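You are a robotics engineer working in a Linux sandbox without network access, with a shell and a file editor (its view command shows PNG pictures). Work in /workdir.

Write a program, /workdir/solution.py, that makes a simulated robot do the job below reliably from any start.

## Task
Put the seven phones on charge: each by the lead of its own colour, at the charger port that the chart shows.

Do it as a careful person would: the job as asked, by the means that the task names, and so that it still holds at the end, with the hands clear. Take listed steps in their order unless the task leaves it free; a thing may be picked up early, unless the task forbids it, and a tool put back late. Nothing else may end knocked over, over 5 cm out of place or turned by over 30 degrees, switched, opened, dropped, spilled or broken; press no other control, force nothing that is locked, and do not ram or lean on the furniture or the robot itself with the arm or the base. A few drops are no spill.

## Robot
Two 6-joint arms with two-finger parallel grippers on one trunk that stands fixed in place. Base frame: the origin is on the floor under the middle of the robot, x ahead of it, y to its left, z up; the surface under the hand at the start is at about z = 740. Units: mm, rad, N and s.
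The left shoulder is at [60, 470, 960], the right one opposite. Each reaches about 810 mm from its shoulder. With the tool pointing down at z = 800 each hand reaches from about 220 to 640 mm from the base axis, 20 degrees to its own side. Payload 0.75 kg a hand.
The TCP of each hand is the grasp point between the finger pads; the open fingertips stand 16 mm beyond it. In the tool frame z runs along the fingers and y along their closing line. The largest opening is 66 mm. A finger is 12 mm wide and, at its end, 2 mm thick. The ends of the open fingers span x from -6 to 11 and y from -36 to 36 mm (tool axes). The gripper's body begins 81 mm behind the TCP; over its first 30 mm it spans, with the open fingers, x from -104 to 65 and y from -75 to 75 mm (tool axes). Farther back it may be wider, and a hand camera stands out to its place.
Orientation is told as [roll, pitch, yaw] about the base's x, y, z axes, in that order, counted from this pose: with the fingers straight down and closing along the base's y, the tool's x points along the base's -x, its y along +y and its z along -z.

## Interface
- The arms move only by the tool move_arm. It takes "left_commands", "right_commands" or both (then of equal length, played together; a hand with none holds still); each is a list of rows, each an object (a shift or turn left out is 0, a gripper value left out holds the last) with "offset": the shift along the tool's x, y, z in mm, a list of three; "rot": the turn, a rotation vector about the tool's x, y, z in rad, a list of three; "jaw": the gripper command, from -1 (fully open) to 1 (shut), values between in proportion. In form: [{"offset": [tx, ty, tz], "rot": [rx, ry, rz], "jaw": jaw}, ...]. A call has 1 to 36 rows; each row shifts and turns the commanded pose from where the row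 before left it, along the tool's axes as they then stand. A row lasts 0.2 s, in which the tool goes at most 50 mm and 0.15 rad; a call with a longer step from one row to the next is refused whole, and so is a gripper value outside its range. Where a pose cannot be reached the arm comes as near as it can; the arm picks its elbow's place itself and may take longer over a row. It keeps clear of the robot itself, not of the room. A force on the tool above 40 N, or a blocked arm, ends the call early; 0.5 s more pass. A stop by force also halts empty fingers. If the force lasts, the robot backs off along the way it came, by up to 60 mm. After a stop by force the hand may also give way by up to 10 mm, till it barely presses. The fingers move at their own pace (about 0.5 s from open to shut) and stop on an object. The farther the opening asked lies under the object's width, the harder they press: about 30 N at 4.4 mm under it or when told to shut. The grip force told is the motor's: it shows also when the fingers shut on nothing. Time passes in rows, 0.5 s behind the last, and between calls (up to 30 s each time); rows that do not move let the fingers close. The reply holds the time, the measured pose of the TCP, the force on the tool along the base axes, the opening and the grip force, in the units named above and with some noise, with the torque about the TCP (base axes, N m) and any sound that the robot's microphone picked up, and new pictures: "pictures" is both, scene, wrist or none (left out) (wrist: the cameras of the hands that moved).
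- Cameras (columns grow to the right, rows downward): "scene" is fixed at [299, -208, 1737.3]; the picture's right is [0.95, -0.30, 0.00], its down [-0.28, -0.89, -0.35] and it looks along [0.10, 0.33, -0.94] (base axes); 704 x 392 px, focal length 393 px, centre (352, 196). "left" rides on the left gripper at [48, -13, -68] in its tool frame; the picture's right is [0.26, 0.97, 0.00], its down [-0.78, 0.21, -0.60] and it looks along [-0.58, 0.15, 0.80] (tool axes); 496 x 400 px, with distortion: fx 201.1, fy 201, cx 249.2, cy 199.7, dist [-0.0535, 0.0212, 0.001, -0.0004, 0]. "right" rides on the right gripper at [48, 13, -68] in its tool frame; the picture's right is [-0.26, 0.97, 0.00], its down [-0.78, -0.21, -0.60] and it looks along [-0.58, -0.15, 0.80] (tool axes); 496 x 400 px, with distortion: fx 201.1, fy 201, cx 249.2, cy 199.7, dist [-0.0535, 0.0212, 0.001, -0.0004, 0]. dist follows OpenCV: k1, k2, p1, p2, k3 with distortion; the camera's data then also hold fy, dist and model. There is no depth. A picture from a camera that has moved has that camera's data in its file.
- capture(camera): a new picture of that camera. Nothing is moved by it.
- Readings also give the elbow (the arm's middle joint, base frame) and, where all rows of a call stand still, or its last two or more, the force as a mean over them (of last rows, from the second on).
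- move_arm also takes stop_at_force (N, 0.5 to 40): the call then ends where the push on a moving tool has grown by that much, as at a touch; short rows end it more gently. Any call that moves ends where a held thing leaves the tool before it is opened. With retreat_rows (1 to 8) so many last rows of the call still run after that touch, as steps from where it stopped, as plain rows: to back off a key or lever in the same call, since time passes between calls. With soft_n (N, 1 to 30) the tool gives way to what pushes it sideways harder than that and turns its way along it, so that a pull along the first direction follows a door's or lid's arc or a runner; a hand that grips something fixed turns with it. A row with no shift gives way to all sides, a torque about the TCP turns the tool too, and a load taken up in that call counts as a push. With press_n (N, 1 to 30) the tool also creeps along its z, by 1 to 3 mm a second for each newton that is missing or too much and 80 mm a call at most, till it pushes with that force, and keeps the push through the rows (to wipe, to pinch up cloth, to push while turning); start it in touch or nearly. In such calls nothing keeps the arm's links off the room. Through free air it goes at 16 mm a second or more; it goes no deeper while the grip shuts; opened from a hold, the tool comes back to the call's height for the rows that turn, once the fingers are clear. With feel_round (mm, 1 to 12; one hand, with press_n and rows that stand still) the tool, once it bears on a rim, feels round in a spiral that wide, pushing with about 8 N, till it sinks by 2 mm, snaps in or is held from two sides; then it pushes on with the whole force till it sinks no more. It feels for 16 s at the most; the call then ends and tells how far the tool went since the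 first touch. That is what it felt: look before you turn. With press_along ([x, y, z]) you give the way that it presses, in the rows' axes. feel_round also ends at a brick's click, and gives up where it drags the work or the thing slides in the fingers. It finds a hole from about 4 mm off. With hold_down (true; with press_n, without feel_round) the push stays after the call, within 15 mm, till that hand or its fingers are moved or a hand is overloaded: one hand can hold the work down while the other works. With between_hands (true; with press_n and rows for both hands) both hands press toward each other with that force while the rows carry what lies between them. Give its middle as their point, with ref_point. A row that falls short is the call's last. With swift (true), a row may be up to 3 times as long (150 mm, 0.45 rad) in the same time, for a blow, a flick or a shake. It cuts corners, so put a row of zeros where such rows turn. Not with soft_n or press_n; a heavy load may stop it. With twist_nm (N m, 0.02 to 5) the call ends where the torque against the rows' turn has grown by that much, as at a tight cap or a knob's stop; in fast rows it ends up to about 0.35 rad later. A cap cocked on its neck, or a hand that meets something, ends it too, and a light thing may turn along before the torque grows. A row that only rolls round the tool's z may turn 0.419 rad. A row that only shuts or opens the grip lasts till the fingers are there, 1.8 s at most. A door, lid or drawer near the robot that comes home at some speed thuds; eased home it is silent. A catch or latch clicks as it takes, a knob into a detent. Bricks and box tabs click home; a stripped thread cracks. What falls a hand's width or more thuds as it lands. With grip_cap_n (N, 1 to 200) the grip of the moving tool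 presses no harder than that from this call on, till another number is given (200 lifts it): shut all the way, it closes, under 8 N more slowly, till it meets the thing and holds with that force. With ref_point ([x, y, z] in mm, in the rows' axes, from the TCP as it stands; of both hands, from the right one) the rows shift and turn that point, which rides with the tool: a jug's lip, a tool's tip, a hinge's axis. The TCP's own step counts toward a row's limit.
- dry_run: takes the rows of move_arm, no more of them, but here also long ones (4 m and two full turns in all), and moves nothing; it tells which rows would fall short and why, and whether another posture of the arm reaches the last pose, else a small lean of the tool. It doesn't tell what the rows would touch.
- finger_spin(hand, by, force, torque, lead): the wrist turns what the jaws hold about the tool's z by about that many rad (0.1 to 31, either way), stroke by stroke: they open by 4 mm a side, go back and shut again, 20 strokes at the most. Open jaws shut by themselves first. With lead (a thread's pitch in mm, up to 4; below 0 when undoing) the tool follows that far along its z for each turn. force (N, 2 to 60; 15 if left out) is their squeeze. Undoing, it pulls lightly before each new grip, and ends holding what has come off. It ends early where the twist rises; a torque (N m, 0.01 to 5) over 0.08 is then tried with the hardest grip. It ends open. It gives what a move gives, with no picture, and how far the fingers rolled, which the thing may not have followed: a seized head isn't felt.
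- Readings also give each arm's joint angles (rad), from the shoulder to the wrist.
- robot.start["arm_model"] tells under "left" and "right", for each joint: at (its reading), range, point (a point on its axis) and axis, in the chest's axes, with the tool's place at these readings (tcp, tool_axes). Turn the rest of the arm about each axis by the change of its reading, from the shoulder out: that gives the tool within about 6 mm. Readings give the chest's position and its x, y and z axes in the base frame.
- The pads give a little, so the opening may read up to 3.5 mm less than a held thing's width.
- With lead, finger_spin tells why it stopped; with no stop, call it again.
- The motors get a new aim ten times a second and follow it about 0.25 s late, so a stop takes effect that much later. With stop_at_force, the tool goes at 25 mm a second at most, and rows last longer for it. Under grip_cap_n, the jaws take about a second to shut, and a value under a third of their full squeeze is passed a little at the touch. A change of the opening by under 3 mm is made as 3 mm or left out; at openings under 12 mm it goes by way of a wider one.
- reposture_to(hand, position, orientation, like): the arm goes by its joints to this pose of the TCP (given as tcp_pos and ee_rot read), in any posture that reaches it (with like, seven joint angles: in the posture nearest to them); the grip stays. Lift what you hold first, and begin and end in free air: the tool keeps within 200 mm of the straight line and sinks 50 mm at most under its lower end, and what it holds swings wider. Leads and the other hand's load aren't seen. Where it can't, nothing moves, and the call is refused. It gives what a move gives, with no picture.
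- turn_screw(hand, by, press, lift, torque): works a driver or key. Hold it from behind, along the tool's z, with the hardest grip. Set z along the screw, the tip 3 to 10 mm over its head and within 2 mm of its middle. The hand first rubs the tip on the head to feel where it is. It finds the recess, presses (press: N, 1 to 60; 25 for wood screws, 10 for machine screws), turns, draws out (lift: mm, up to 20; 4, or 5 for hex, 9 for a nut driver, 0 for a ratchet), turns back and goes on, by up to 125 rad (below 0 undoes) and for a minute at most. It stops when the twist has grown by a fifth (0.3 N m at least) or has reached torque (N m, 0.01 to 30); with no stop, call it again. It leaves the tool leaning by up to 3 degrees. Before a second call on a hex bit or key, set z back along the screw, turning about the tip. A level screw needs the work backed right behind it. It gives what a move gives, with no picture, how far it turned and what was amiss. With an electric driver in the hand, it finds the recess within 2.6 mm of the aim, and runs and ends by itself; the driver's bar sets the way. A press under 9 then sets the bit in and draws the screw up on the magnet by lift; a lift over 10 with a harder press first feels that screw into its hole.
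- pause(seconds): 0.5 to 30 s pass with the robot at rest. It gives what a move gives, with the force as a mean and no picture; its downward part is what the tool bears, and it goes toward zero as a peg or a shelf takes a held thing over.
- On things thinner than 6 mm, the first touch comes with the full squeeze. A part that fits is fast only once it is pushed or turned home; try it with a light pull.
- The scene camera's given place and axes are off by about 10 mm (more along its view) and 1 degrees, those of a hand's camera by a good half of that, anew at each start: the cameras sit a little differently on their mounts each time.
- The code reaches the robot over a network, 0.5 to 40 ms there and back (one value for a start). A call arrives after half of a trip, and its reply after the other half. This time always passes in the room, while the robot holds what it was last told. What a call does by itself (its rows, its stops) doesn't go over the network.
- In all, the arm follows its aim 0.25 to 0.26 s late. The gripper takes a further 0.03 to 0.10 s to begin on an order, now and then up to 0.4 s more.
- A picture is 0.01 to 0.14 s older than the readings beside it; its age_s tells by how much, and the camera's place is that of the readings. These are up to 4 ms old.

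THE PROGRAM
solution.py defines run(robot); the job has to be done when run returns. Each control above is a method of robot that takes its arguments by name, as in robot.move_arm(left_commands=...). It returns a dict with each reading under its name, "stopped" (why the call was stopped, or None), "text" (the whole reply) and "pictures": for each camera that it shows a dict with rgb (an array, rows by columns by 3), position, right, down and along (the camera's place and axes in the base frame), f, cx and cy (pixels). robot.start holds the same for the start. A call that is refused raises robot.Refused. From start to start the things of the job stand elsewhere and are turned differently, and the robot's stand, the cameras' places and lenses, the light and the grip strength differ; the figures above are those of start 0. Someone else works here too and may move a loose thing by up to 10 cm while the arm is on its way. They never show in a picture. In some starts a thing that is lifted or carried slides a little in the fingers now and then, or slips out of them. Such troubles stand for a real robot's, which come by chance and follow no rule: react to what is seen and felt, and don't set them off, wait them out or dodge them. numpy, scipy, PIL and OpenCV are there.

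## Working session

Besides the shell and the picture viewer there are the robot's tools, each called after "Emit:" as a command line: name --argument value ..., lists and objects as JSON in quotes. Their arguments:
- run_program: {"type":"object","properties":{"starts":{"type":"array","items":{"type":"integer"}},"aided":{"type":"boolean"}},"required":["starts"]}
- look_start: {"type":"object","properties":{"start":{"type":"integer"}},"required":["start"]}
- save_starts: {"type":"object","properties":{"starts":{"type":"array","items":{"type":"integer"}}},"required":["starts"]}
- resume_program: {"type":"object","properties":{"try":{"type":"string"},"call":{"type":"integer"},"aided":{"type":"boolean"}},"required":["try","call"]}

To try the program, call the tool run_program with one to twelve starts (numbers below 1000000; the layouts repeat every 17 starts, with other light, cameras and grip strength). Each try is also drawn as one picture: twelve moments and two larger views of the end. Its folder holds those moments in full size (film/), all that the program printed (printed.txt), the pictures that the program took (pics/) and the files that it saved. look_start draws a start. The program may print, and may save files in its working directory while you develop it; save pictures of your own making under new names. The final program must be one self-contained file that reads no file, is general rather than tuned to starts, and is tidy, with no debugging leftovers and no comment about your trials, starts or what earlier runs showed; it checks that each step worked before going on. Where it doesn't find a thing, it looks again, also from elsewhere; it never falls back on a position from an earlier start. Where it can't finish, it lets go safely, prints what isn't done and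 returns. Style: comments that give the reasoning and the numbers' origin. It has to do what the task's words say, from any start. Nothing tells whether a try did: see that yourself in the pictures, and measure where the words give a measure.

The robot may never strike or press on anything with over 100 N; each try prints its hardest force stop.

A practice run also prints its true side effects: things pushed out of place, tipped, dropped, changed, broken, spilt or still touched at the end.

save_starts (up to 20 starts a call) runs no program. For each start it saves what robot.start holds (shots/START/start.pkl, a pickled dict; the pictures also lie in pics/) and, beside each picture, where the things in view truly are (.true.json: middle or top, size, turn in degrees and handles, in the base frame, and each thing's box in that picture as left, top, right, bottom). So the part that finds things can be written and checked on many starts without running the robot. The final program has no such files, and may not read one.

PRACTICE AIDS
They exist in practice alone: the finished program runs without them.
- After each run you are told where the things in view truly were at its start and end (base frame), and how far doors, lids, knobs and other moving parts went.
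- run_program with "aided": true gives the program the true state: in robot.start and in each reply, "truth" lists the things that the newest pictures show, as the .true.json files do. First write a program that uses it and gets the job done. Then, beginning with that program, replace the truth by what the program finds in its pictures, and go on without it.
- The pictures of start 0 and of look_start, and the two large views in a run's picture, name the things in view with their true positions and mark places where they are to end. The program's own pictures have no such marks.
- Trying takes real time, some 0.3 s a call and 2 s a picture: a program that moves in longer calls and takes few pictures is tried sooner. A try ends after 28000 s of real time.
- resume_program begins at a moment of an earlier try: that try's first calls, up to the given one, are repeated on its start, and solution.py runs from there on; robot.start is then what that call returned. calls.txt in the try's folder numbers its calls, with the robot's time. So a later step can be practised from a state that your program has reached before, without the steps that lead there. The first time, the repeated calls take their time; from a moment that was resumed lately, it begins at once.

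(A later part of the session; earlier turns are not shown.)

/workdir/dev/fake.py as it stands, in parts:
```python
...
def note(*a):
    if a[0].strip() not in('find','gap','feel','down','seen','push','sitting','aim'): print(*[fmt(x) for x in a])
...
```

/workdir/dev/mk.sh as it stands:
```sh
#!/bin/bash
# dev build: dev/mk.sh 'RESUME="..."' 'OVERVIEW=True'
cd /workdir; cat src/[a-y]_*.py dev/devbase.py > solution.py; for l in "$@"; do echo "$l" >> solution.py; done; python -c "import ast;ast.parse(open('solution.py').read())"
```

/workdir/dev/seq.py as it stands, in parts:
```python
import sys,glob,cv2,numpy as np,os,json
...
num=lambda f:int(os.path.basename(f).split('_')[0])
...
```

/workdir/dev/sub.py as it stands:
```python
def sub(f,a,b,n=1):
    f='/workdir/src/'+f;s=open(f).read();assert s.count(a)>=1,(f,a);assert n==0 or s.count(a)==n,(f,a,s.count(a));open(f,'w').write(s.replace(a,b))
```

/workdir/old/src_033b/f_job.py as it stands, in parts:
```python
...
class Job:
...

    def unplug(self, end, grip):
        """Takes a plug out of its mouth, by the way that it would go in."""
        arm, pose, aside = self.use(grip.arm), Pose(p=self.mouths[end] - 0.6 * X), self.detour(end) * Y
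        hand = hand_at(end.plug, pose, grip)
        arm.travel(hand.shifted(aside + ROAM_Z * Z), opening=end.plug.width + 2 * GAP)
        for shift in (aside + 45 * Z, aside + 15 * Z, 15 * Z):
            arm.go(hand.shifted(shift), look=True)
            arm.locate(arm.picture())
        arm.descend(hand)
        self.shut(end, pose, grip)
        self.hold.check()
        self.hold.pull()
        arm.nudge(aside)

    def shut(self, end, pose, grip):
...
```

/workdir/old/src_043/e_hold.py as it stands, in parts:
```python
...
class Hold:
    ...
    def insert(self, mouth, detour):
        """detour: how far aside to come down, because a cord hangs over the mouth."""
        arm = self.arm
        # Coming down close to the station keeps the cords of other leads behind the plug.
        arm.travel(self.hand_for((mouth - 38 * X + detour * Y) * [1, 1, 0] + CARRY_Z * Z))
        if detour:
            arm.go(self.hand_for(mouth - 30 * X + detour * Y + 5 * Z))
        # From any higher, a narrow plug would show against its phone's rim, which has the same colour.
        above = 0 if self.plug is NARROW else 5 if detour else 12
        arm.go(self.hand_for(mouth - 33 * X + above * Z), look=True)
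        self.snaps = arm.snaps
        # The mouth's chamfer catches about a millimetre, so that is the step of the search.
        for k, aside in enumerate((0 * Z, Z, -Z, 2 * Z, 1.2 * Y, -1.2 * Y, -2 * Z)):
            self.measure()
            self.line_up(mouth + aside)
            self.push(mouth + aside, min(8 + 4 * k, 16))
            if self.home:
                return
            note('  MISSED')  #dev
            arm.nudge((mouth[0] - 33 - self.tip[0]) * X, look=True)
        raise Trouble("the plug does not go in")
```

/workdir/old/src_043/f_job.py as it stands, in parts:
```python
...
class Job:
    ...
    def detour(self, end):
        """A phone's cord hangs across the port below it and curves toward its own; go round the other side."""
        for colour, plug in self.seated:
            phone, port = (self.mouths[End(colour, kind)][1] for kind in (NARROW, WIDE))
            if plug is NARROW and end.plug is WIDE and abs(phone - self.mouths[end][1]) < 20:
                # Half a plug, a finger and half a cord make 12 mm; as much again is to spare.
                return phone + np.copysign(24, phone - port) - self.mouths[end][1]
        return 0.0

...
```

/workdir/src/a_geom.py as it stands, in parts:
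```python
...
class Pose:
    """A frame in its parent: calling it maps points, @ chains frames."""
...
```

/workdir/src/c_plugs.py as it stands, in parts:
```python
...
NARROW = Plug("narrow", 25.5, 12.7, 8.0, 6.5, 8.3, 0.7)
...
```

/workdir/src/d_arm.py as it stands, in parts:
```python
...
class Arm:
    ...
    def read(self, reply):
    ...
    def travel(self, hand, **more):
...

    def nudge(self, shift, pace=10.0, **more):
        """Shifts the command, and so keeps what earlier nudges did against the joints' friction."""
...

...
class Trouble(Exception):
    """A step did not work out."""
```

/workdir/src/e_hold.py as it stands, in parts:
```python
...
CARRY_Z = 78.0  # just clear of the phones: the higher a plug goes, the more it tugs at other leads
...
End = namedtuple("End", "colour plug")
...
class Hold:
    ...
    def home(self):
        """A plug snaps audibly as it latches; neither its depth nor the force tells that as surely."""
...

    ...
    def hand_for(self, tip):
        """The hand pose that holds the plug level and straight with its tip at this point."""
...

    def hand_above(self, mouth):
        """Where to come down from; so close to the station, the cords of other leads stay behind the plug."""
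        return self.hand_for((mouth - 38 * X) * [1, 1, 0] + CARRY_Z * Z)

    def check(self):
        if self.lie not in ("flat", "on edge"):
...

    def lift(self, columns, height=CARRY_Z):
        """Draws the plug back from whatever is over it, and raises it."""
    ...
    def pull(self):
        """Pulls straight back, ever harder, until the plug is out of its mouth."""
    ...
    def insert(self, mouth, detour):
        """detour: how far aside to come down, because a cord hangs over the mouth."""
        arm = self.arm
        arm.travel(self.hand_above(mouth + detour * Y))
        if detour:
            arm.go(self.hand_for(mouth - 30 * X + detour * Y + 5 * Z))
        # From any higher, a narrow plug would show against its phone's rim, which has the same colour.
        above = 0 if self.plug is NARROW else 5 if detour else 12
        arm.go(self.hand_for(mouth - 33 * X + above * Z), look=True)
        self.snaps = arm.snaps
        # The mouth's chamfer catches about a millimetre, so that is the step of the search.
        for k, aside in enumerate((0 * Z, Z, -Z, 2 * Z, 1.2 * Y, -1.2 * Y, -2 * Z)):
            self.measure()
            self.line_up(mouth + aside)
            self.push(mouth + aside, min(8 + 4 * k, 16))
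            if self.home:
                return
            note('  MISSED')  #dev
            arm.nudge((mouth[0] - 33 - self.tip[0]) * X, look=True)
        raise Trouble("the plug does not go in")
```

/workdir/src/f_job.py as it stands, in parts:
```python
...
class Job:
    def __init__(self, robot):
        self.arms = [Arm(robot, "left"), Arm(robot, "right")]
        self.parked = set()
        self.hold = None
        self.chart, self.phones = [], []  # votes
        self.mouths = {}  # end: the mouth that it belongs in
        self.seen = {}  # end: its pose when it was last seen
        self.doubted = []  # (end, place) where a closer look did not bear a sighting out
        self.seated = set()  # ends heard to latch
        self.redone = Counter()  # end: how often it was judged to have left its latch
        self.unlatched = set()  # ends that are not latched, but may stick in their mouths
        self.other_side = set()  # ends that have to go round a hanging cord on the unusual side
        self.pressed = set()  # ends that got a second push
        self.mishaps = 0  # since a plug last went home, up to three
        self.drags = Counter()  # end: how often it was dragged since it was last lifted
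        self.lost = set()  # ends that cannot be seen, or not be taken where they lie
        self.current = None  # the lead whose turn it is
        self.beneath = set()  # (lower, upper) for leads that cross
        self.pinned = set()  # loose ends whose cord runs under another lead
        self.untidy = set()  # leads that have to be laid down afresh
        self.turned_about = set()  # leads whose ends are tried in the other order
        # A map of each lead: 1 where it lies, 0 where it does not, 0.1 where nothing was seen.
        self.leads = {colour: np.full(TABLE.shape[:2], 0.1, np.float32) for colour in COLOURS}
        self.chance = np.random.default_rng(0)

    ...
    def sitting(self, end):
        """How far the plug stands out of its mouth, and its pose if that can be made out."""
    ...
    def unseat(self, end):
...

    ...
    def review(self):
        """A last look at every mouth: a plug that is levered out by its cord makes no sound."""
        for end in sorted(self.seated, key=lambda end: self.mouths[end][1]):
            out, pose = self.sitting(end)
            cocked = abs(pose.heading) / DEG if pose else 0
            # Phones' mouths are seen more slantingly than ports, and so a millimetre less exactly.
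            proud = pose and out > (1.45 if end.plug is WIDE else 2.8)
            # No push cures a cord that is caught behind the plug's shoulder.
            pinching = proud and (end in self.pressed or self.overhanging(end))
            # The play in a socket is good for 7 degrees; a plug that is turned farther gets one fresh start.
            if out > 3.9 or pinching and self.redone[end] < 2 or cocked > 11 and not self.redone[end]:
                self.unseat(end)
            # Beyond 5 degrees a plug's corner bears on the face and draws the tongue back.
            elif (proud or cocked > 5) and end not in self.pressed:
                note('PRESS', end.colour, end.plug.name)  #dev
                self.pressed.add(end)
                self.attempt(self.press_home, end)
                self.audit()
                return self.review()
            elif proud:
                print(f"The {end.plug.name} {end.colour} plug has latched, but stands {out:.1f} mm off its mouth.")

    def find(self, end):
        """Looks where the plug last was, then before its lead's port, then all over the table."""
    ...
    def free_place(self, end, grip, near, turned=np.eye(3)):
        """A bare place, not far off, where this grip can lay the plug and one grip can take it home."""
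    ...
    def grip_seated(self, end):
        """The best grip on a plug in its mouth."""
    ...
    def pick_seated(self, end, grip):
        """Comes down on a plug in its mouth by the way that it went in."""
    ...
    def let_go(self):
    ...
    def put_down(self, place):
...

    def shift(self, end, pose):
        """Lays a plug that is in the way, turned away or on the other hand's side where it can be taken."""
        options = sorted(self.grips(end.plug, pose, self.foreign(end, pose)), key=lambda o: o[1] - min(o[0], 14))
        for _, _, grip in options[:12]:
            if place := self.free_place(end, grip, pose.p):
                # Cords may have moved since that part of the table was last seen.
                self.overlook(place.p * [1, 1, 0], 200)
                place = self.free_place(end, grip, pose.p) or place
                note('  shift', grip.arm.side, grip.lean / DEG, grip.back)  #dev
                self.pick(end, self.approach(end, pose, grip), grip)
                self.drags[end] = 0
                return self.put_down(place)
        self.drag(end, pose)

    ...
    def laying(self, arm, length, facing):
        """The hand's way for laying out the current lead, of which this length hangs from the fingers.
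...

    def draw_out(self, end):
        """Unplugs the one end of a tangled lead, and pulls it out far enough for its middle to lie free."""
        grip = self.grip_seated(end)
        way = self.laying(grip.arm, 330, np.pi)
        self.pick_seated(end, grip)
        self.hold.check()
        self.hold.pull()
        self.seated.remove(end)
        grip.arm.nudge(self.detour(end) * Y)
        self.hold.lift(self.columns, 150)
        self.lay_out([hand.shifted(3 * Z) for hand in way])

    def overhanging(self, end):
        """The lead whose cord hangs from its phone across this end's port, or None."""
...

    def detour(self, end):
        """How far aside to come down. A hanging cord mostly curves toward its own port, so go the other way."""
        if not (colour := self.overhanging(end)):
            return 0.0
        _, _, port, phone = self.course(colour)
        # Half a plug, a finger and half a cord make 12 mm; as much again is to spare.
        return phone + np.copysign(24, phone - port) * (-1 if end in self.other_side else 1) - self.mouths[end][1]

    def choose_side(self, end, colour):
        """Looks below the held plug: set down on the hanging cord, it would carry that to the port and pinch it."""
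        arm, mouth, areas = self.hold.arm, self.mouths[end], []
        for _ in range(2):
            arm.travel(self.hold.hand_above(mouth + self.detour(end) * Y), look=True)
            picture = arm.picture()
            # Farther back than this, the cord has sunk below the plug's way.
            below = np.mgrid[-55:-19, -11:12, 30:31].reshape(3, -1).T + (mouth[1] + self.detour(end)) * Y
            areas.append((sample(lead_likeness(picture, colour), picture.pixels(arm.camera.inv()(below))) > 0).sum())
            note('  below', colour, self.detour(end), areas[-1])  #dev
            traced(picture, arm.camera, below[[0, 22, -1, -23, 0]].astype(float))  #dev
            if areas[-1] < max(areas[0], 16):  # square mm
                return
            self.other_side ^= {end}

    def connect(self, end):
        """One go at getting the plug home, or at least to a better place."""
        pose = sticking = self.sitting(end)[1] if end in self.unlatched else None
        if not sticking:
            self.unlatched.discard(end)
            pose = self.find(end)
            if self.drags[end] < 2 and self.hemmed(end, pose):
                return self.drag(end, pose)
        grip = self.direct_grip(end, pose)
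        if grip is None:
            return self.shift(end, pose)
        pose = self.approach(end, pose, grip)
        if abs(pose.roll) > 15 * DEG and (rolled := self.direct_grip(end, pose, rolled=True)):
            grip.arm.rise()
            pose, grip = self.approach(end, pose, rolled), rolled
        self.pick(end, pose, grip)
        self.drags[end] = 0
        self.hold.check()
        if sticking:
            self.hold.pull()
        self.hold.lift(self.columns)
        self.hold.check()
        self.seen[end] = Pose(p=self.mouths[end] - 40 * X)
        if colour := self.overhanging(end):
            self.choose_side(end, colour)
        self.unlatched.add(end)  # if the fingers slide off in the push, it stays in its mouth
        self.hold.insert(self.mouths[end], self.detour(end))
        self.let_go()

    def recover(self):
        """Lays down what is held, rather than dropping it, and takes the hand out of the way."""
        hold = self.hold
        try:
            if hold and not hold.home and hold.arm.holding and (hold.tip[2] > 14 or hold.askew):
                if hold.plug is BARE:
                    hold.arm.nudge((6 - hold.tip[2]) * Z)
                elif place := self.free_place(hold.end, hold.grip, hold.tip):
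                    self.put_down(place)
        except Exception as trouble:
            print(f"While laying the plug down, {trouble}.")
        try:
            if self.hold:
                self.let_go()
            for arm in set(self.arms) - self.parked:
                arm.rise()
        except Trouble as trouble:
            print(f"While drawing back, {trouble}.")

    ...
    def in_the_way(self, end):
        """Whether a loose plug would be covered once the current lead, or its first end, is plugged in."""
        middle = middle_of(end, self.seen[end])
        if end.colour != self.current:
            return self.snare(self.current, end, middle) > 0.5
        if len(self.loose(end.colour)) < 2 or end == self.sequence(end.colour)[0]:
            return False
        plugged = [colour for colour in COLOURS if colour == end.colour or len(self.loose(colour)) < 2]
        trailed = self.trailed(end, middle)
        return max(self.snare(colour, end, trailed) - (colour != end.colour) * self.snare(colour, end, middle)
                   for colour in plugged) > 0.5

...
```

View /workdir/v/a.png

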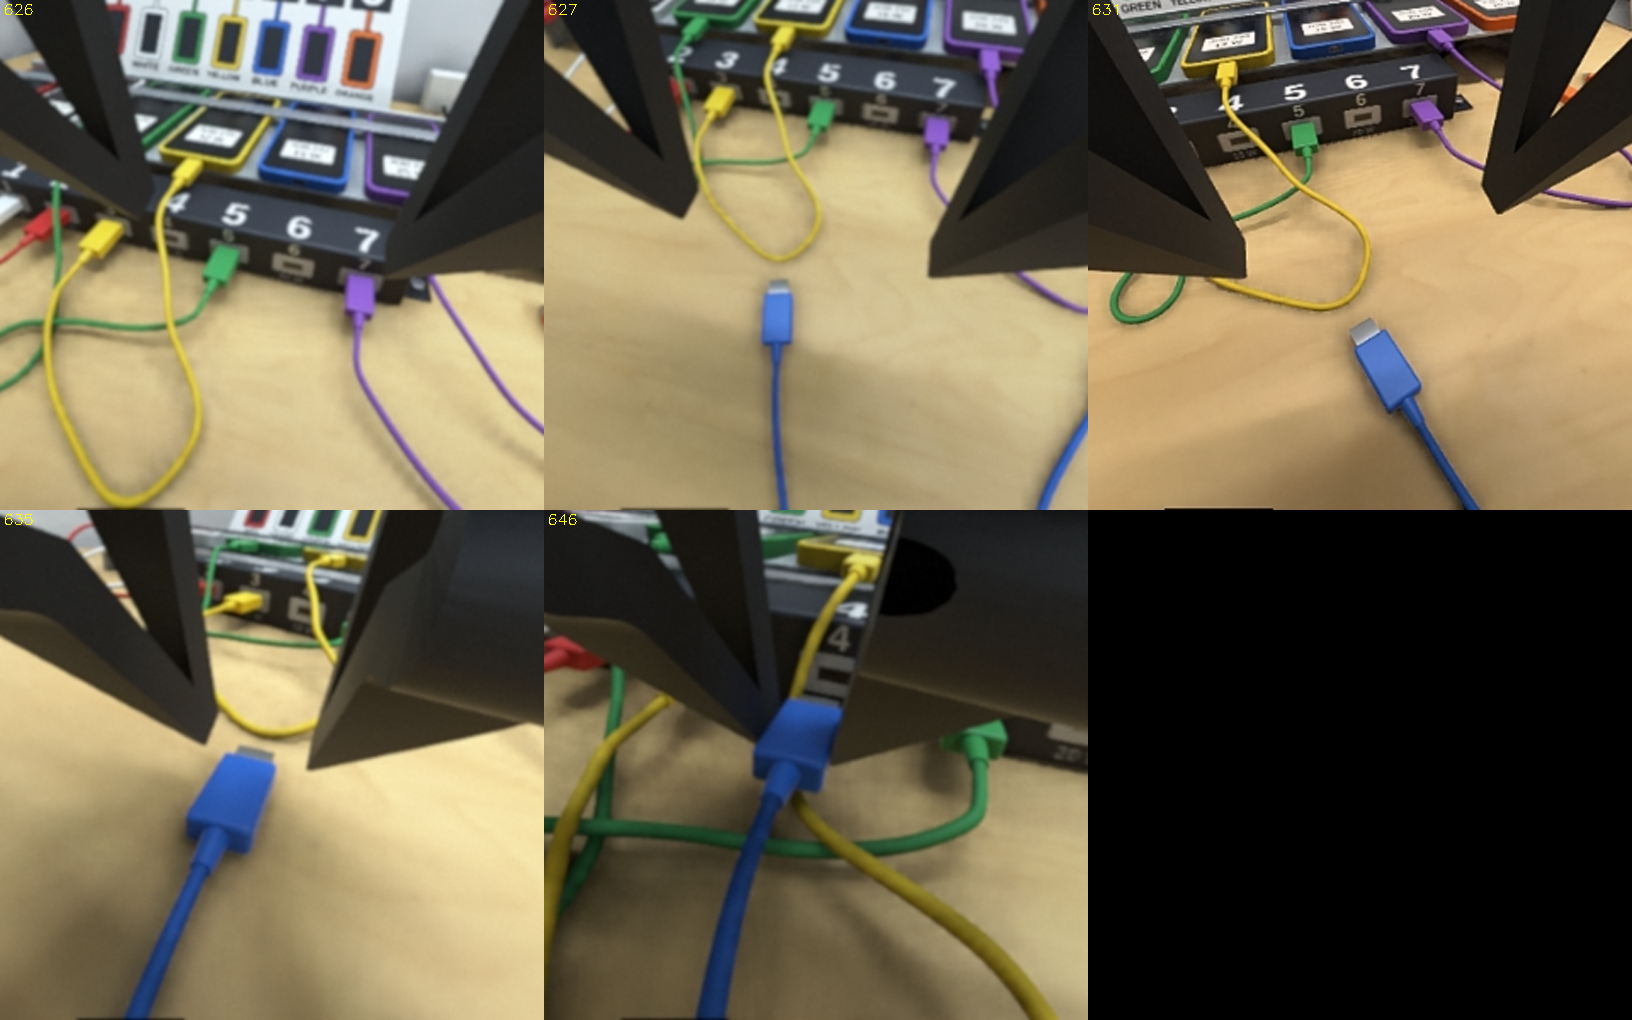

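```bash
cd /workdir; python - <<'E'
import re
exec(open('dev/sub.py').read())
s=open('src/f_job.py').read()
a=s.index('    def choose_side');b=s.index('    def connect')
open('src/f_job.py','w').write(s[:a]+s[b:])
sub('f_job.py','''        self.other_side = set()  # ends that have to go round a hanging cord on the unusual side
''','''        self.barred = set()  # ends that did not get past a cord that hangs before their port
''')
sub('f_job.py','''        return phone + np.copysign(24, phone - port) * (-1 if end in self.other_side else 1) - self.mouths[end][1]
''','''        return phone + np.copysign(24, phone - port) - self.mouths[end][1]
''')
sub('f_job.py','''    def draw_out(self, end):
        """Unplugs the one end of a tangled lead, and pulls it out far enough for its middle to lie free."""
        grip = self.grip_seated(end)
        way = self.laying(grip.arm, 330, np.pi)
        self.pick_seated(end, grip)
        self.hold.check()
        self.hold.pull()
        self.seated.remove(end)
        grip.arm.nudge(self.detour(end) * Y)
''','''    def unplug(self, end, grip):
        self.pick_seated(end, grip)
        self.hold.check()
        self.hold.pull()
        self.seated.remove(end)
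        self.seen[end] = Pose(p=self.mouths[end] - 30 * X)

    def draw_out(self, end):
        """Unplugs the one end of a tangled lead, and pulls it out far enough for its middle to lie free."""
        grip = self.grip_seated(end)
        way = self.laying(grip.arm, 330, np.pi)
        self.unplug(end, grip)
        grip.arm.nudge(self.detour(end) * Y)
''')
sub('f_job.py','''        pose = sticking = self.sitting(end)[1] if end in self.unlatched else None
        if not sticking:
            self.unlatched.discard(end)
            pose = self.find(end)
''','''        pose = sticking = self.sitting(end)[1] if end in self.unlatched else None
        # A cord that hangs too steeply to be pushed aside has to go; its phone is plugged in again later.
        barring = end in self.barred and self.overhanging(end)
        if not sticking:
            self.unlatched.discard(end)
            if barring:
                self.unplug(phone := End(barring, NARROW), self.grip_seated(phone))
                return self.put_aside()
            pose = self.find(end)
''')
sub('f_job.py','''            self.hold.pull()
        self.hold.lift(self.columns)
''','''            self.hold.pull()
            if barring:
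                return self.put_aside()
        self.hold.lift(self.columns)
''')
sub('f_job.py','''        if colour := self.overhanging(end):
            self.choose_side(end, colour)
        self.unlatched.add(end)  # if the fingers slide off in the push, it stays in its mouth
        self.hold.insert(self.mouths[end], self.detour(end))
        self.let_go()
''','''        self.unlatched.add(end)  # if the fingers slide off in the push, it stays in its mouth
        if not self.hold.insert(self.mouths[end], self.detour(end)):
            self.barred.add(end)
            raise Trouble("the plug does not go in")
        self.let_go()
''')
sub('f_job.py','''    def shift(self, end, pose):
''','''    def put_aside(self):
        if not (place := self.free_place(self.hold.end, self.hold.grip, self.hold.tip)):
            raise Trouble("there is no room to lay the plug down")
        self.put_down(place)

    def shift(self, end, pose):
''')
sub('f_job.py','''                elif place := self.free_place(hold.end, hold.grip, hold.tip):
                    self.put_down(place)
''','''                else:
                    self.put_aside()
''')
sub('f_job.py','''            pinching = proud and (end in self.pressed or self.overhanging(end))
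            # The play in a socket is good for 7 degrees; a plug that is turned farther gets one fresh start.
            if out > 3.9 or pinching and self.redone[end] < 2 or cocked > 11 and not self.redone[end]:
                self.unseat(end)
''','''            if proud and out <= 3.9 and (end in self.pressed or self.overhanging(end)) and self.redone[end] < 2:
                self.barred.add(end)
                self.unseat(end)
            # The play in a socket is good for 7 degrees; a plug that is turned farther gets one fresh start.
            elif out > 3.9 or cocked > 11 and not self.redone[end]:
                self.unseat(end)
''')
sub('e_hold.py','''        """detour: how far aside to come down, because a cord hangs over the mouth."""
''','''        """Returns whether the plug went home. detour: how far aside to come down, past a hanging cord."""
''')
sub('e_hold.py','''        arm.travel(self.hand_above(mouth + detour * Y))
''','''        # Coming down close to the station keeps the cords of other leads behind the plug.
        arm.travel(self.hand_for((mouth - 38 * X + detour * Y) * [1, 1, 0] + CARRY_Z * Z))
''')
sub('e_hold.py','''    def hand_above(self, mouth):
        """Where to come down from; so close to the station, the cords of other leads stay behind the plug."""
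        return self.hand_for((mouth - 38 * X) * [1, 1, 0] + CARRY_Z * Z)

''','')
sub('e_hold.py','''        for k, aside in enumerate((0 * Z, Z, -Z, 2 * Z, 1.2 * Y, -1.2 * Y, -2 * Z)):
''','''        search = (0 * Z, Z, -Z, 2 * Z, 1.2 * Y, -1.2 * Y, -2 * Z)
        # Under a hanging cord it may be that cord which is pushed on, so the search is cut short.
        for k, aside in enumerate(search[:3] if detour else search):
''')
sub('e_hold.py','''            if self.home:
                return
            note('  MISSED')''','''            if self.home:
                return True
            note('  MISSED')''')
sub('e_hold.py','''        raise Trouble("the plug does not go in")
''','''        return False
''')
E
grep -n "def connect" -A45 src/f_job.py
dev/mk.sh 'def _w(job,w=Job.work):' '    if not job.seated:' '        job.seated=set(job.mouths);job.arms[0].snaps=14' '        for e in job.mouths: job.seen[e]=Pose(p=job.mouths[e])' '    w(job)' 'Job.work=_w'
```

```text
796:    def connect(self, end):
797-        """One go at getting the plug home, or at least to a better place."""
798-        pose = sticking = self.sitting(end)[1] if end in self.unlatched else None
799-        # A cord that hangs too steeply to be pushed aside has to go; its phone is plugged in again later.
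800-        barring = end in self.barred and self.overhanging(end)
801-        if not sticking:
802-            self.unlatched.discard(end)
803-            if barring:
804-                self.unplug(phone := End(barring, NARROW), self.grip_seated(phone))
805-                return self.put_aside()
806-            pose = self.find(end)
807-            if self.drags[end] < 2 and self.hemmed(end, pose):
808-                return self.drag(end, pose)
809-        grip = self.direct_grip(end, pose)
810-        if grip is None:
811-            return self.shift(end, pose)
812-        pose = self.approach(end, pose, grip)
813-        if abs(pose.roll) > 15 * DEG and (rolled := self.direct_grip(end, pose, rolled=True)):
814-            grip.arm.rise()
815-            pose, grip = self.approach(end, pose, rolled), rolled
816-        self.pick(end, pose, grip)
817-        self.drags[end] = 0
818-        self.hold.check()
819-        if sticking:
820-            self.hold.pull()
821-            if barring:
822-                return self.put_aside()
823-        self.hold.lift(self.columns)
824-        self.hold.check()
825-        self.seen[end] = Pose(p=self.mouths[end] - 40 * X)
826-        self.unlatched.add(end)  # if the fingers slide off in the push, it stays in its mouth
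827-        if not self.hold.insert(self.mouths[end], self.detour(end)):
828-            self.barred.add(end)
829-            raise Trouble("the plug does not go in")
830-        self.let_go()
831-
832-    def recover(self):
833-        """Lays down what is held, rather than dropping it, and takes the hand out of the way."""
834-        hold = self.hold
835-        try:
836-            if hold and not hold.home and hold.arm.holding and (hold.tip[2] > 14 or hold.askew):
837-                if hold.plug is BARE:
838-                    hold.arm.nudge((6 - hold.tip[2]) * Z)
839-                else:
840-                    self.put_aside()
841-        except Exception as trouble:
```

```bash
cd /workdir; python - <<'E'
exec(open('dev/sub.py').read())
sub('f_job.py','''                self.unplug(phone := End(barring, NARROW), self.grip_seated(phone))
''','''                self.barred.remove(end)
                phone = End(barring, NARROW)
                self.unplug(phone, self.grip_seated(phone))
''')
E
dev/mk.sh 'def _w(job,w=Job.work):' '    if not job.seated:' '        job.seated=set(job.mouths);job.arms[0].snaps=14' '        for e in job.mouths: job.seen[e]=Pose(p=job.mouths[e])' '    w(job)' 'Job.work=_w'
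```

```text
(no output)
```

Emit:
resume_program --try "043_start223" --call 932

```text
start 223: the program ran to its end; ended at 2591 s after 446 calls; force stops 4, the hardest at 40 N; side effects: none; picture: runs/047_start223/film.png
truly, at the start (base frame, mm): red lead middle [339.0, 298.0, 742.0]; wide red plug middle [449.0, 303.0, 744.0], turned -99.0 degrees; narrow red plug middle [440.0, 258.0, 744.0], turned -99.0 degrees; white lead middle [412.0, 377.0, 742.0]; wide white plug middle [485.0, 460.0, 744.0], turned -54.0 degrees; narrow white plug middle [511.0, 422.0, 744.0], turned -54.0 degrees; green lead middle [379.0, 160.0, 743.0]; wide green plug middle [488.0, 155.0, 744.0], turned -104.0 degrees; narrow green plug middle [475.0, 111.0, 744.0], turned -102.0 degrees; yellow lead middle [286.0, 169.0, 743.0]; wide yellow plug middle [395.0, 201.0, 744.0], turned -84.0 degrees; narrow yellow plug middle [390.0, 155.0, 744.0], turned -85.0 degrees; blue lead middle [305.0, -130.0, 742.0]; wide blue plug middle [401.0, -78.0, 744.0], turned -74.0 degrees; narrow blue plug middle [412.0, -123.0, 744.0], turned -74.0 degrees; purple lead middle [295.0, -28.0, 742.0]
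truly, at the end (base frame, mm): red lead middle [448.0, 275.0, 762.0]; wide red plug middle [500.0, 182.0, 760.0], turned -91.0 degrees; narrow red plug middle [550.0, 342.0, 796.0], turned -89.0 degrees; white lead middle [442.0, 281.0, 764.0]; wide white plug middle [500.0, 228.0, 760.0], turned -90.0 degrees; narrow white plug middle [550.0, 258.0, 795.0], turned -90.0 degrees; green lead middle [448.0, 126.0, 756.0]; wide green plug middle [500.0, 44.0, 760.0], turned -91.0 degrees; narrow green plug middle [550.0, 174.0, 795.0], turned -90.0 degrees; yellow lead middle [471.0, 151.0, 807.0]; wide yellow plug middle [500.0, 136.0, 760.0], turned -89.0 degrees; narrow yellow plug middle [550.0, 90.0, 795.0], turned 90.0 degrees; blue lead middle [436.0, 14.0, 758.0]; wide blue plug middle [500.0, 90.0, 760.0], turned -91.0 degrees; narrow blue plug middle [550.0, 6.0, 796.0], turned -92.0 degrees; purple lead middle [438.0, -105.0, 765.0]
The narrow yellow plug: the fingers are 7.0 mm apart, which is not the plug's width.
The narrow yellow plug: the fingers are 7.0 mm apart, which is not the plug's width.
The narrow yellow plug: the left hand stopped short.
The narrow yellow plug: the left hand stopped short.
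The narrow yellow plug: the fingers shut on something else than the plug alone.
the left hand stopped short.
The narrow yellow plug: the left hand cannot reach [ 9. -4. 66.].
All seven phones are on charge.
```

```bash
cd /workdir; grep -v "down\|gap\|feel\|  cal\|locate\|  find" runs/047_start223/notes.txt | awk '/push|pull/{p=$0;next} {if(p){print p;p=""};print}' | cut -c1-140 | sed -n 21,130p; python dev/seq.py 047_223 1038 1460 3 9 0.55
```

```text
#36   sitting red narrow 0.95 [-0.72 -0.15 -0.04  0.08  1.09  0.79] None
#36 order blue 0 []
#36 ===== blue wide 14.04
#37   sitting blue wide 0.96 [-2.62 -0.32 -0.02 -0.3   0.39  4.02] None
#37   grip (14 0.27 left 30.00 15 0.00)
#39   aim 0.96 78 [-0.25 -0.19  0.82 -0.23 -2.1  -0.75] [-2.87 -0.51 20.96] roll -0.65
#40   aim 0.75 61 [ 0.72 -0.11 -0.97 -0.28 -0.86 -0.72] [-2.16 -0.62 19.98] roll -0.98
#45   shut 15.90 28.10 [ 0.61 -0.13 -0.13  0.65 -1.45  0.74]
#50   pull 16 [-33.34 -21.82  -5.34] [ 2.2 -2.4  1.8] True
#51   place [-160.      0.      4.38] 3.99 3.94
#52   lay flat 78.00 [-160.      0.      4.38] 0.00 0.00
#58 ===== blue wide 15.98
#58   grip (14 6.58 left 30.00 15 0.00)
#67   shut 11.90 28.40 [-0.16  0.14 -0.49  0.64 -1.64 -0.5 ]
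#73   pull 19 [-23.62 -12.66  -5.08] [ 8.9 -4.   4.8] True
#74   place [-60. 280.   4.] 3.46 3.40
#75   lay flat 78.00 [-60. 280.   4.] 0.00 0.00
#81 ===== blue wide 17.25
#82   hemmed 0 0
#82   grip (14 0.13 left 30.00 15 0.00)
#84   aim 0.99 81 [ -0.71  -1.46   2.12 -10.62 -10.35   0.2 ] [-152.95   19.05    6.9 ] roll -11.98
#85   aim 1.00 80 [ 0.46  0.22 -0.13 -1.41 -2.62 -0.23] [-152.49   19.27    6.77] roll -14.71
#90   shut 17.10 28.50 [ 1.11 -0.2   1.42  0.99 -1.98  0.18]
#93   measure 0.92 47 [-0.53  0.29  0.1  -9.07  0.54  1.08] 17.10
#94   measure 0.88 45 [ 0.12 -0.2   0.53 -1.54 -1.6  -0.79] 17.10
#114   push 24.00 [ 2.17 -0.07 -0.82] [ 3.  -5.1  0.6] False True
#115   relaxed [ 2.64 -0.06 -3.15] [-4.1  1.6  8.9] False
#115   MISSED
#116   measure 0.89 48 [-0.49  0.22  2.46 -0.09 -9.35 -0.4 ] 15.90
#117   measure 0.87 48 [-0.56  0.05  0.36 -0.63  0.04 -0.52] 15.90
#137   push 28.00 [15.56 -0.23 -0.52] [ 9.5 -8.7 -0.7] True True
#138   relaxed [15.46 -0.17 -0.52] [ 6.3 -6.2 -0.8] True
#141 ===== survey 21.46
#150 beneath pinned
#150   seen yellow narrow 0.80 [-71.87 292.4    3.85] 39.81
#150 order yellow 0 []
#150 ===== yellow narrow 24.86
#152   hemmed 0 0
#152   grip (14 0.18 left 30.00 15 0.00)
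#154   aim 0.43 29 [ 0.73  3.15 -0.94  0.57 -1.    0.25] [-69.1  296.15   6.57] roll 9.49
#155   aim 0.10 7 [0.29 0.85 0.8  2.46 2.37 0.19] [-69.54 293.85   8.31] roll 13.09
#160   shut 7.00 28.60 [-0.31 -1.05  0.62 -0.53  0.11 -0.38]
#160 TROUBLE the fingers are 7.0 mm apart, which is not the plug's width
#160   place [-80. 270.   4.] 0.86 0.34
#160   place [-70. 320.   4.] 0.34 0.34
#161   lay on its side 78.00 [-70. 320.   4.] 14.43 42.00
#167 ===== yellow narrow 26.80
#168   hemmed 0 0
#168   grip (14 0.85 left 25.00 15 0.00)
#170   aim 0.97 64 [ -0.38   1.12   0.73 -26.57 -85.96  -2.61] [-93.8  309.96   7.42] roll -89.96
#170   grip None
#171   aim 0.91 60 [ 0.22  0.65 -0.15  0.85 -0.7  -0.25] [-93.57 310.62   7.28] roll -90.36
#176   shut 7.00 28.10 [-1.88  0.67  1.12 -1.11 -0.27 -0.15]
#176 TROUBLE the fingers are 7.0 mm apart, which is not the plug's width
#176   place [-170.  140.    4.] 2.15 0.34
#176   place [-170.  140.    4.] 0.38 0.33
#177   lay on its side 78.00 [-170.  140.    4.] -14.56 42.00
#183 ===== yellow narrow 29.70
#184   hemmed 0 0
#184   grip (14 0.60 left 30.00 15 0.00)
#186   aim 1.00 65 [ -0.41   0.91  -0.93 -29.46 -44.51  -0.52] [-184.7   173.4     6.62] roll -63.40
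#186   grip (0.54 10.99 left 15.00 21 48.00)
#191   aim 0.99 66 [ 0.15 -1.    0.62 -1.57  0.56 -0.3 ] [-184.55  172.4     7.24] roll -63.77
#192 TROUBLE the left hand stopped short
#193 ===== yellow narrow 31.79
#195   hemmed 0 0
#195   grip (14 0.95 left 35.00 15 0.00)
#197   aim 0.92 60 [  0.66   0.89   3.9  -35.13 -52.95  -1.72] [-184.33  173.19    7.1 ] roll -63.49
#197   grip (0.47 11.24 left 15.00 21 48.00)
#201 TROUBLE the left hand stopped short
#201 ===== yellow narrow 33.42
#202   hemmed 0 0
#202   grip (14 2.02 left 30.00 21 0.00)
#204   aim 0.94 61 [ -0.01   0.85   2.33 -29.06 -50.38   2.24] [-184.24  173.46    6.94] roll -63.50
#204   grip (0.08 9.29 left 15.00 15 48.00)
#209   aim 0.97 65 [-0.82 -1.17  0.57 -1.31 -0.42 -0.41] [-185.06  172.29    7.51] roll -64.56
#214   SIDESTEP 3 0.00 0.00
#219   SIDESTEP 4.50 0.00 0.00
#226   scoop [-4.22  0.59 14.79 -0.44  0.29 -0.85] [-1.8  1.9  0.9]
#227   shut 0.00 21.20 [-3.95 -0.82 14.98 -0.63  0.16 -1.17]
#230 TROUBLE the fingers shut on something else than the plug alone
#231 ===== survey 35.52
#233 TROUBLE the left hand stopped short
#234 ===== relay yellow out
#234   grip (14 13.36 left 30.00 15 0.00)
#234   laying left 330 [-235.   80.    0.] 75.00 3.46
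#243   shut 15.90 27.90 [-0.34 -0.13  2.07  0.09 -0.61  1.02]
#249   pull 19 [-43.93 -24.76 -10.89] [ 1.6 -0.9  2. ] True
#260 ===== survey 37.22
#280 beneath pinned
#280   seen yellow narrow 0.82 [-181.5   357.28    3.77] 74.13
#280 ===== relay yellow x
#281   relay yellow -1.56 [-129.73  188.16    2.  ] 42.14 4 left
#281   laying left 260 [-265.  340.    0.] 0.00 1.00
#283   cord 1 1.00
#289   shut 2.00 28.40 [-0.35 -0.54  1.29 -0.27 -0.89  0.79]
#298 ===== survey 50.60
#307 beneath pinned
#307   seen yellow narrow 0.88 [-84.16 334.13   3.76] 15.07
#307   seen yellow wide 0.84 [-115.93  413.59    4.15] 14.72
#307 ===== yellow wide 54.32
#309   hemmed 0 0
#309   grip (1.70 2.67 left 15.00 12 0.00)
#311   aim 1.00 82 [ -1.74  -0.92   1.44 -10.47  16.4   -0.38] [-118.62  412.3     7.01] roll -1.34
#312   aim 0.99 80 [-0.81 -0.26 -0.48  0.31  2.17  0.1 ] [-119.43  412.04    6.54] roll -0.16
#317   shut 15.90 28.10 [ 1.05 -0.89  0.35 -0.2  -0.99  0.21]
#320   measure 0.98 50 [ 2.49  0.08  0.55 -0.39 -5.63 -0.25] 15.90
#321   measure 1.00 51 [ 0.31  0.28 -0.41 -0.4   0.65  0.1 ] 15.90
#342   push 24.00 [ 8.32  0.27 -0.31] [ 0.  -0.9  2.4] True True
#343   relaxed [ 8.37  0.08 -0.24] [ 4.1 -4.4  0.9] True
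36
```

View /workdir/v/a.png

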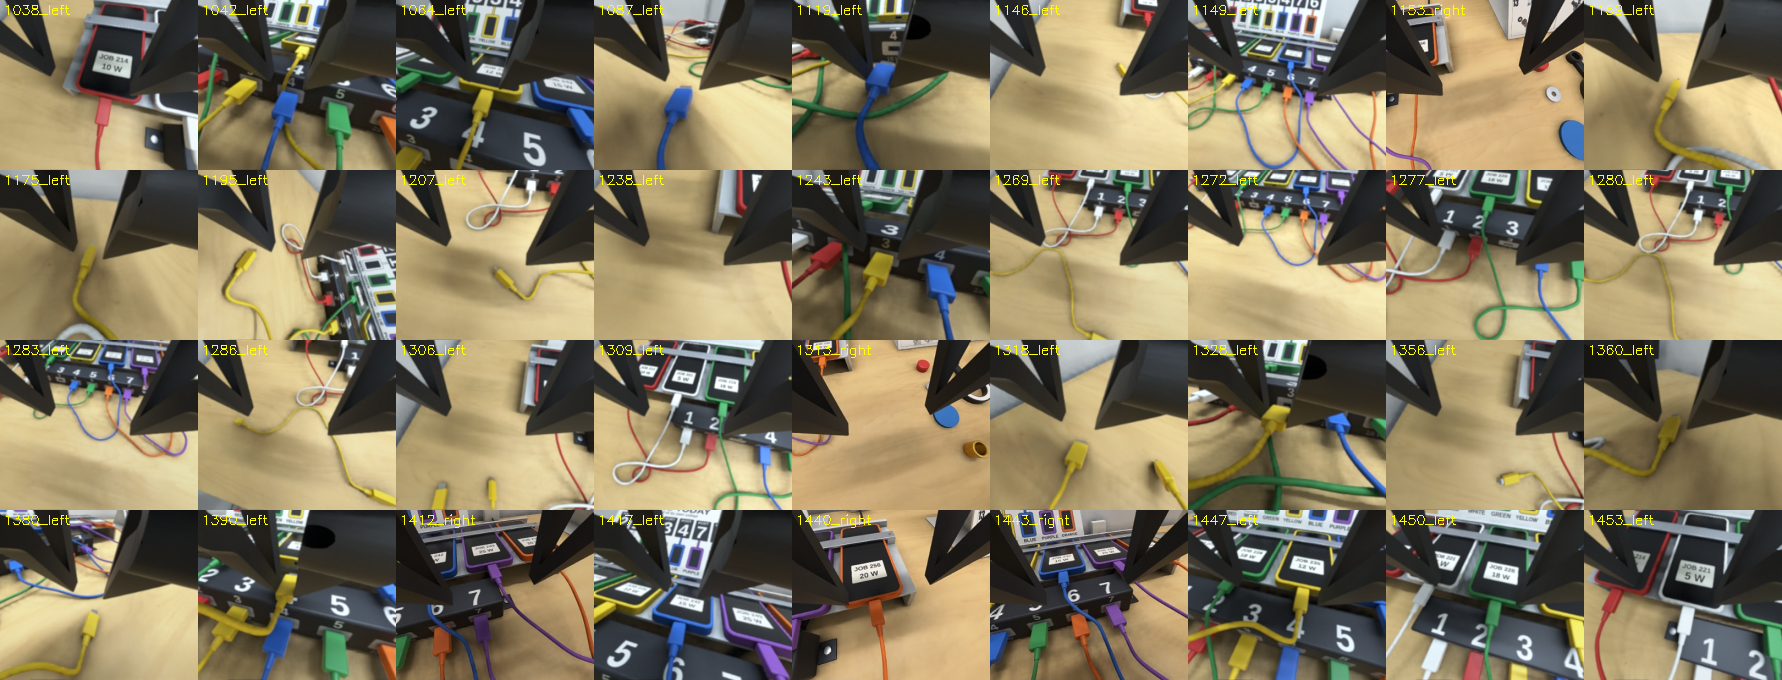

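Emit:
resume_program --try "043_start220" --call 1138

```text
start 220: the program ran to its end; ended at 2307 s after 97 calls; force stops 3, the hardest at 48 N; side effects: none; picture: runs/048_start220/film.png
truly, at the start (base frame, mm): red lead middle [270.0, 316.0, 742.0]; wide red plug middle [377.0, 289.0, 744.0], turned -116.0 degrees; narrow red plug middle [355.0, 249.0, 744.0], turned -116.0 degrees; white lead middle [343.0, 397.0, 742.0]; wide white plug middle [453.0, 386.0, 744.0], turned -108.0 degrees; narrow white plug middle [437.0, 343.0, 744.0], turned -108.0 degrees; green lead middle [375.0, 106.0, 742.0]; wide green plug middle [483.0, 126.0, 744.0], turned -91.0 degrees; narrow green plug middle [479.0, 80.0, 744.0], turned -91.0 degrees; yellow lead middle [252.0, 164.0, 742.0]; wide yellow plug middle [357.0, 198.0, 744.0], turned -84.0 degrees; narrow yellow plug middle [360.0, 152.0, 744.0], turned -84.0 degrees; blue lead middle [346.0, -158.0, 742.0]; wide blue plug middle [435.0, -94.0, 744.0], turned -66.0 degrees; narrow blue plug middle [451.0, -137.0, 744.0], turned -66.0 degrees; purple lead middle [298.0, -48.0, 742.0]
truly, at the end (base frame, mm): red lead middle [453.0, 299.0, 774.0]; wide red plug middle [500.0, 183.0, 760.0], turned -93.0 degrees; narrow red plug middle [550.0, 342.0, 796.0], turned -90.0 degrees; white lead middle [450.0, 268.0, 778.0]; wide white plug middle [500.0, 228.0, 760.0], turned 90.0 degrees; narrow white plug middle [550.0, 258.0, 795.0], turned 89.0 degrees; green lead middle [443.0, 129.0, 760.0]; wide green plug middle [500.0, 44.0, 760.0], turned -91.0 degrees; narrow green plug middle [550.0, 174.0, 795.0], turned -90.0 degrees; yellow lead middle [430.0, 84.0, 763.0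]; wide yellow plug middle [500.0, 136.0, 760.0], turned -90.0 degrees; narrow yellow plug middle [550.0, 90.0, 795.0], turned -90.0 degrees; blue lead middle [426.0, 26.0, 761.0]; wide blue plug middle [500.0, 90.0, 760.0], turned -88.0 degrees; narrow blue plug middle [549.0, 5.0, 796.0], turned -88.0 degrees; purple lead middle [431.0, -94.0, 763.0]
All seven phones are on charge.
```

```bash
cd /workdir; grep -v "down\|gap\|feel\|  cal\|locate\|  find" runs/048_start220/notes.txt | awk '/push|pull/{p=$0;next} {if(p){print p;p=""};print}' | cut -c1-140 | sed -n 5,70p
```

```text
#20 chart {'red': 2, 'white': 1, 'green': 5, 'yellow': 3, 'blue': 4, 'purple': 7, 'orange': 6} {'red': 0, 'white': 1, 'green': 2, 'yellow': 
#20 ===== survey 7.53
#22   sitting orange narrow 0.96 [-0.05 -0.21 -0.42 -0.16  0.35 -0.7 ] None
#23   sitting purple narrow 0.90 [-1.73  0.05  0.52  0.49  2.23  1.72] None
#24   sitting purple wide 0.59 [-0.35  0.02  0.57  0.37  2.56 -0.69] None
#25   sitting purple wide 0.79 [-0.48  0.06 -0.01  0.13 -0.08 -1.06] None
#26   sitting orange wide 0.74 [-0.92 -0.15  0.37  1.52  1.07  2.52] None
#27   sitting blue narrow 0.90 [-2.54 -0.16  0.41  0.19  1.98  1.97] None
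#29   sitting green wide 0.93 [-0.76 -0.1   0.08  1.08  0.41 -1.37] None
#30   sitting blue wide 0.49 [-0.66  0.09  0.21 -0.18 -0.27  1.19] None
#31   sitting blue wide 0.62 [-0.56 -0.2   0.17  1.65  0.1   0.78] None
#32   sitting yellow narrow 0.90 [-1.25 -0.19  0.7  -0.19  3.57 -0.39] None
#33   sitting yellow wide 0.90 [-0.47 -0.16 -0.05 -0.22 -1.28  0.12] None
#34   sitting green narrow 0.84 [-0.4   0.14  0.07 -0.53  1.4  -0.01] None
#35   sitting red wide 0.66 [-1.31 -0.19 -0.04 -0.63  0.06 -3.79] None
#36   sitting white wide 0.98 [-0.8  -0.07 -0.05 -0.1   5.25  0.02] None
#37   sitting white narrow 0.96 [-0.5   0.09  0.21  0.38  0.54 -0.45] None
#38   sitting red narrow 0.99 [ -5.29   1.41  -3.08  -1.07 -30.68 -12.86] None
#39   sitting red narrow 0.88 [ -5.26   1.62  -3.49  -0.09 -31.78 -11.1 ] None
#39 UNSEAT red narrow
#39 order red 0 []
#39 ===== red narrow 17.40
#40   sitting red narrow 0.99 [ -5.32   1.32  -3.1   -0.97 -30.33 -13.04] None
#41   sitting red narrow 0.91 [ -5.06   1.53  -3.52  -0.71 -31.23 -11.45] None
#41   grip (13.84 17.72 left 25.00 21 0.00)
#43   aim 0.85 58 [ 1.89 -0.73  1.25  1.87  0.87 -1.09] [ 46.43 252.8   53.56] roll 4.64
#44   aim 0.88 60 [ 0.28  0.47 -1.81 -3.71  5.89 -1.66] [ 46.71 253.27  51.75] roll -1.03
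#49   shut 12.10 31.50 [ 0.86 -0.17 -0.46 -0.22 -0.59 -0.55]
#50   pull 4 [-1.62  0.   -1.31] [ 5.2 -1.4  2.9] True
#54   measure 0.90 35 [-0.76 -0.04  1.99  0.18 -4.93  0.05] 12.10
#55   measure 0.87 33 [ 0.08 -0.23 -0.08  0.12 -0.16 -0.74] 12.10
#74   push 18.00 [ 7.08 -0.19 -0.4 ] [-30.8   2.8  -1.1] True False
#75   relaxed [ 6.78  0.13 -0.4 ] [-2.   0.8  3.9] True
#77 ===== survey 20.21
#79   sitting orange narrow 0.88 [ 0.12 -0.18 -0.46 -0.62 -1.42 -0.55] None
#80   sitting purple narrow 0.85 [-1.75  0.06  0.53  0.59  2.8   1.66] None
#81   sitting purple wide 0.57 [-0.21  0.24  0.45 -1.13  1.5  -0.32] None
#82   sitting purple wide 0.70 [-0.28 -0.09 -0.16 -0.74 -0.94 -0.9 ] None
#83   sitting orange wide 0.71 [-0.9  -0.18  0.44  1.8   1.44  2.45] None
#84   sitting blue narrow 0.88 [-2.79 -0.18  0.43 -0.22  2.39  1.98] None
#86   sitting green wide 0.96 [-0.71 -0.14  0.17  0.73 -0.19 -1.35] None
#87   sitting blue wide 0.55 [-0.71  0.13  0.08 -1.25  0.67  1.58] None
#88   sitting blue wide 0.52 [-0.6  -0.1   0.07  2.   -0.42  1.09] None
#89   sitting blue wide 0.78 [-0.74  0.01  0.12 -1.75  2.74  2.57] None
#90   sitting yellow narrow 0.93 [-1.13 -0.13  0.66  0.06  3.81 -0.27] None
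#91   sitting yellow wide 0.91 [-0.6  -0.24  0.07  0.44  0.36 -0.35] None
#92   sitting green narrow 0.88 [-0.31  0.04 -0.1  -0.19  1.16 -0.34] None
#93   sitting red wide 0.71 [-1.19 -0.33  0.29 -0.04  1.18 -4.17] None
#94   sitting white wide 0.97 [-0.63 -0.07 -0.2   0.39  2.3   0.51] None
#95   sitting white narrow 0.91 [-0.46  0.06  0.04  0.13  0.63 -0.9 ] None
#96   sitting red narrow 0.93 [-0.52  0.18 -0.03  0.05  0.72 -0.1 ] None
```

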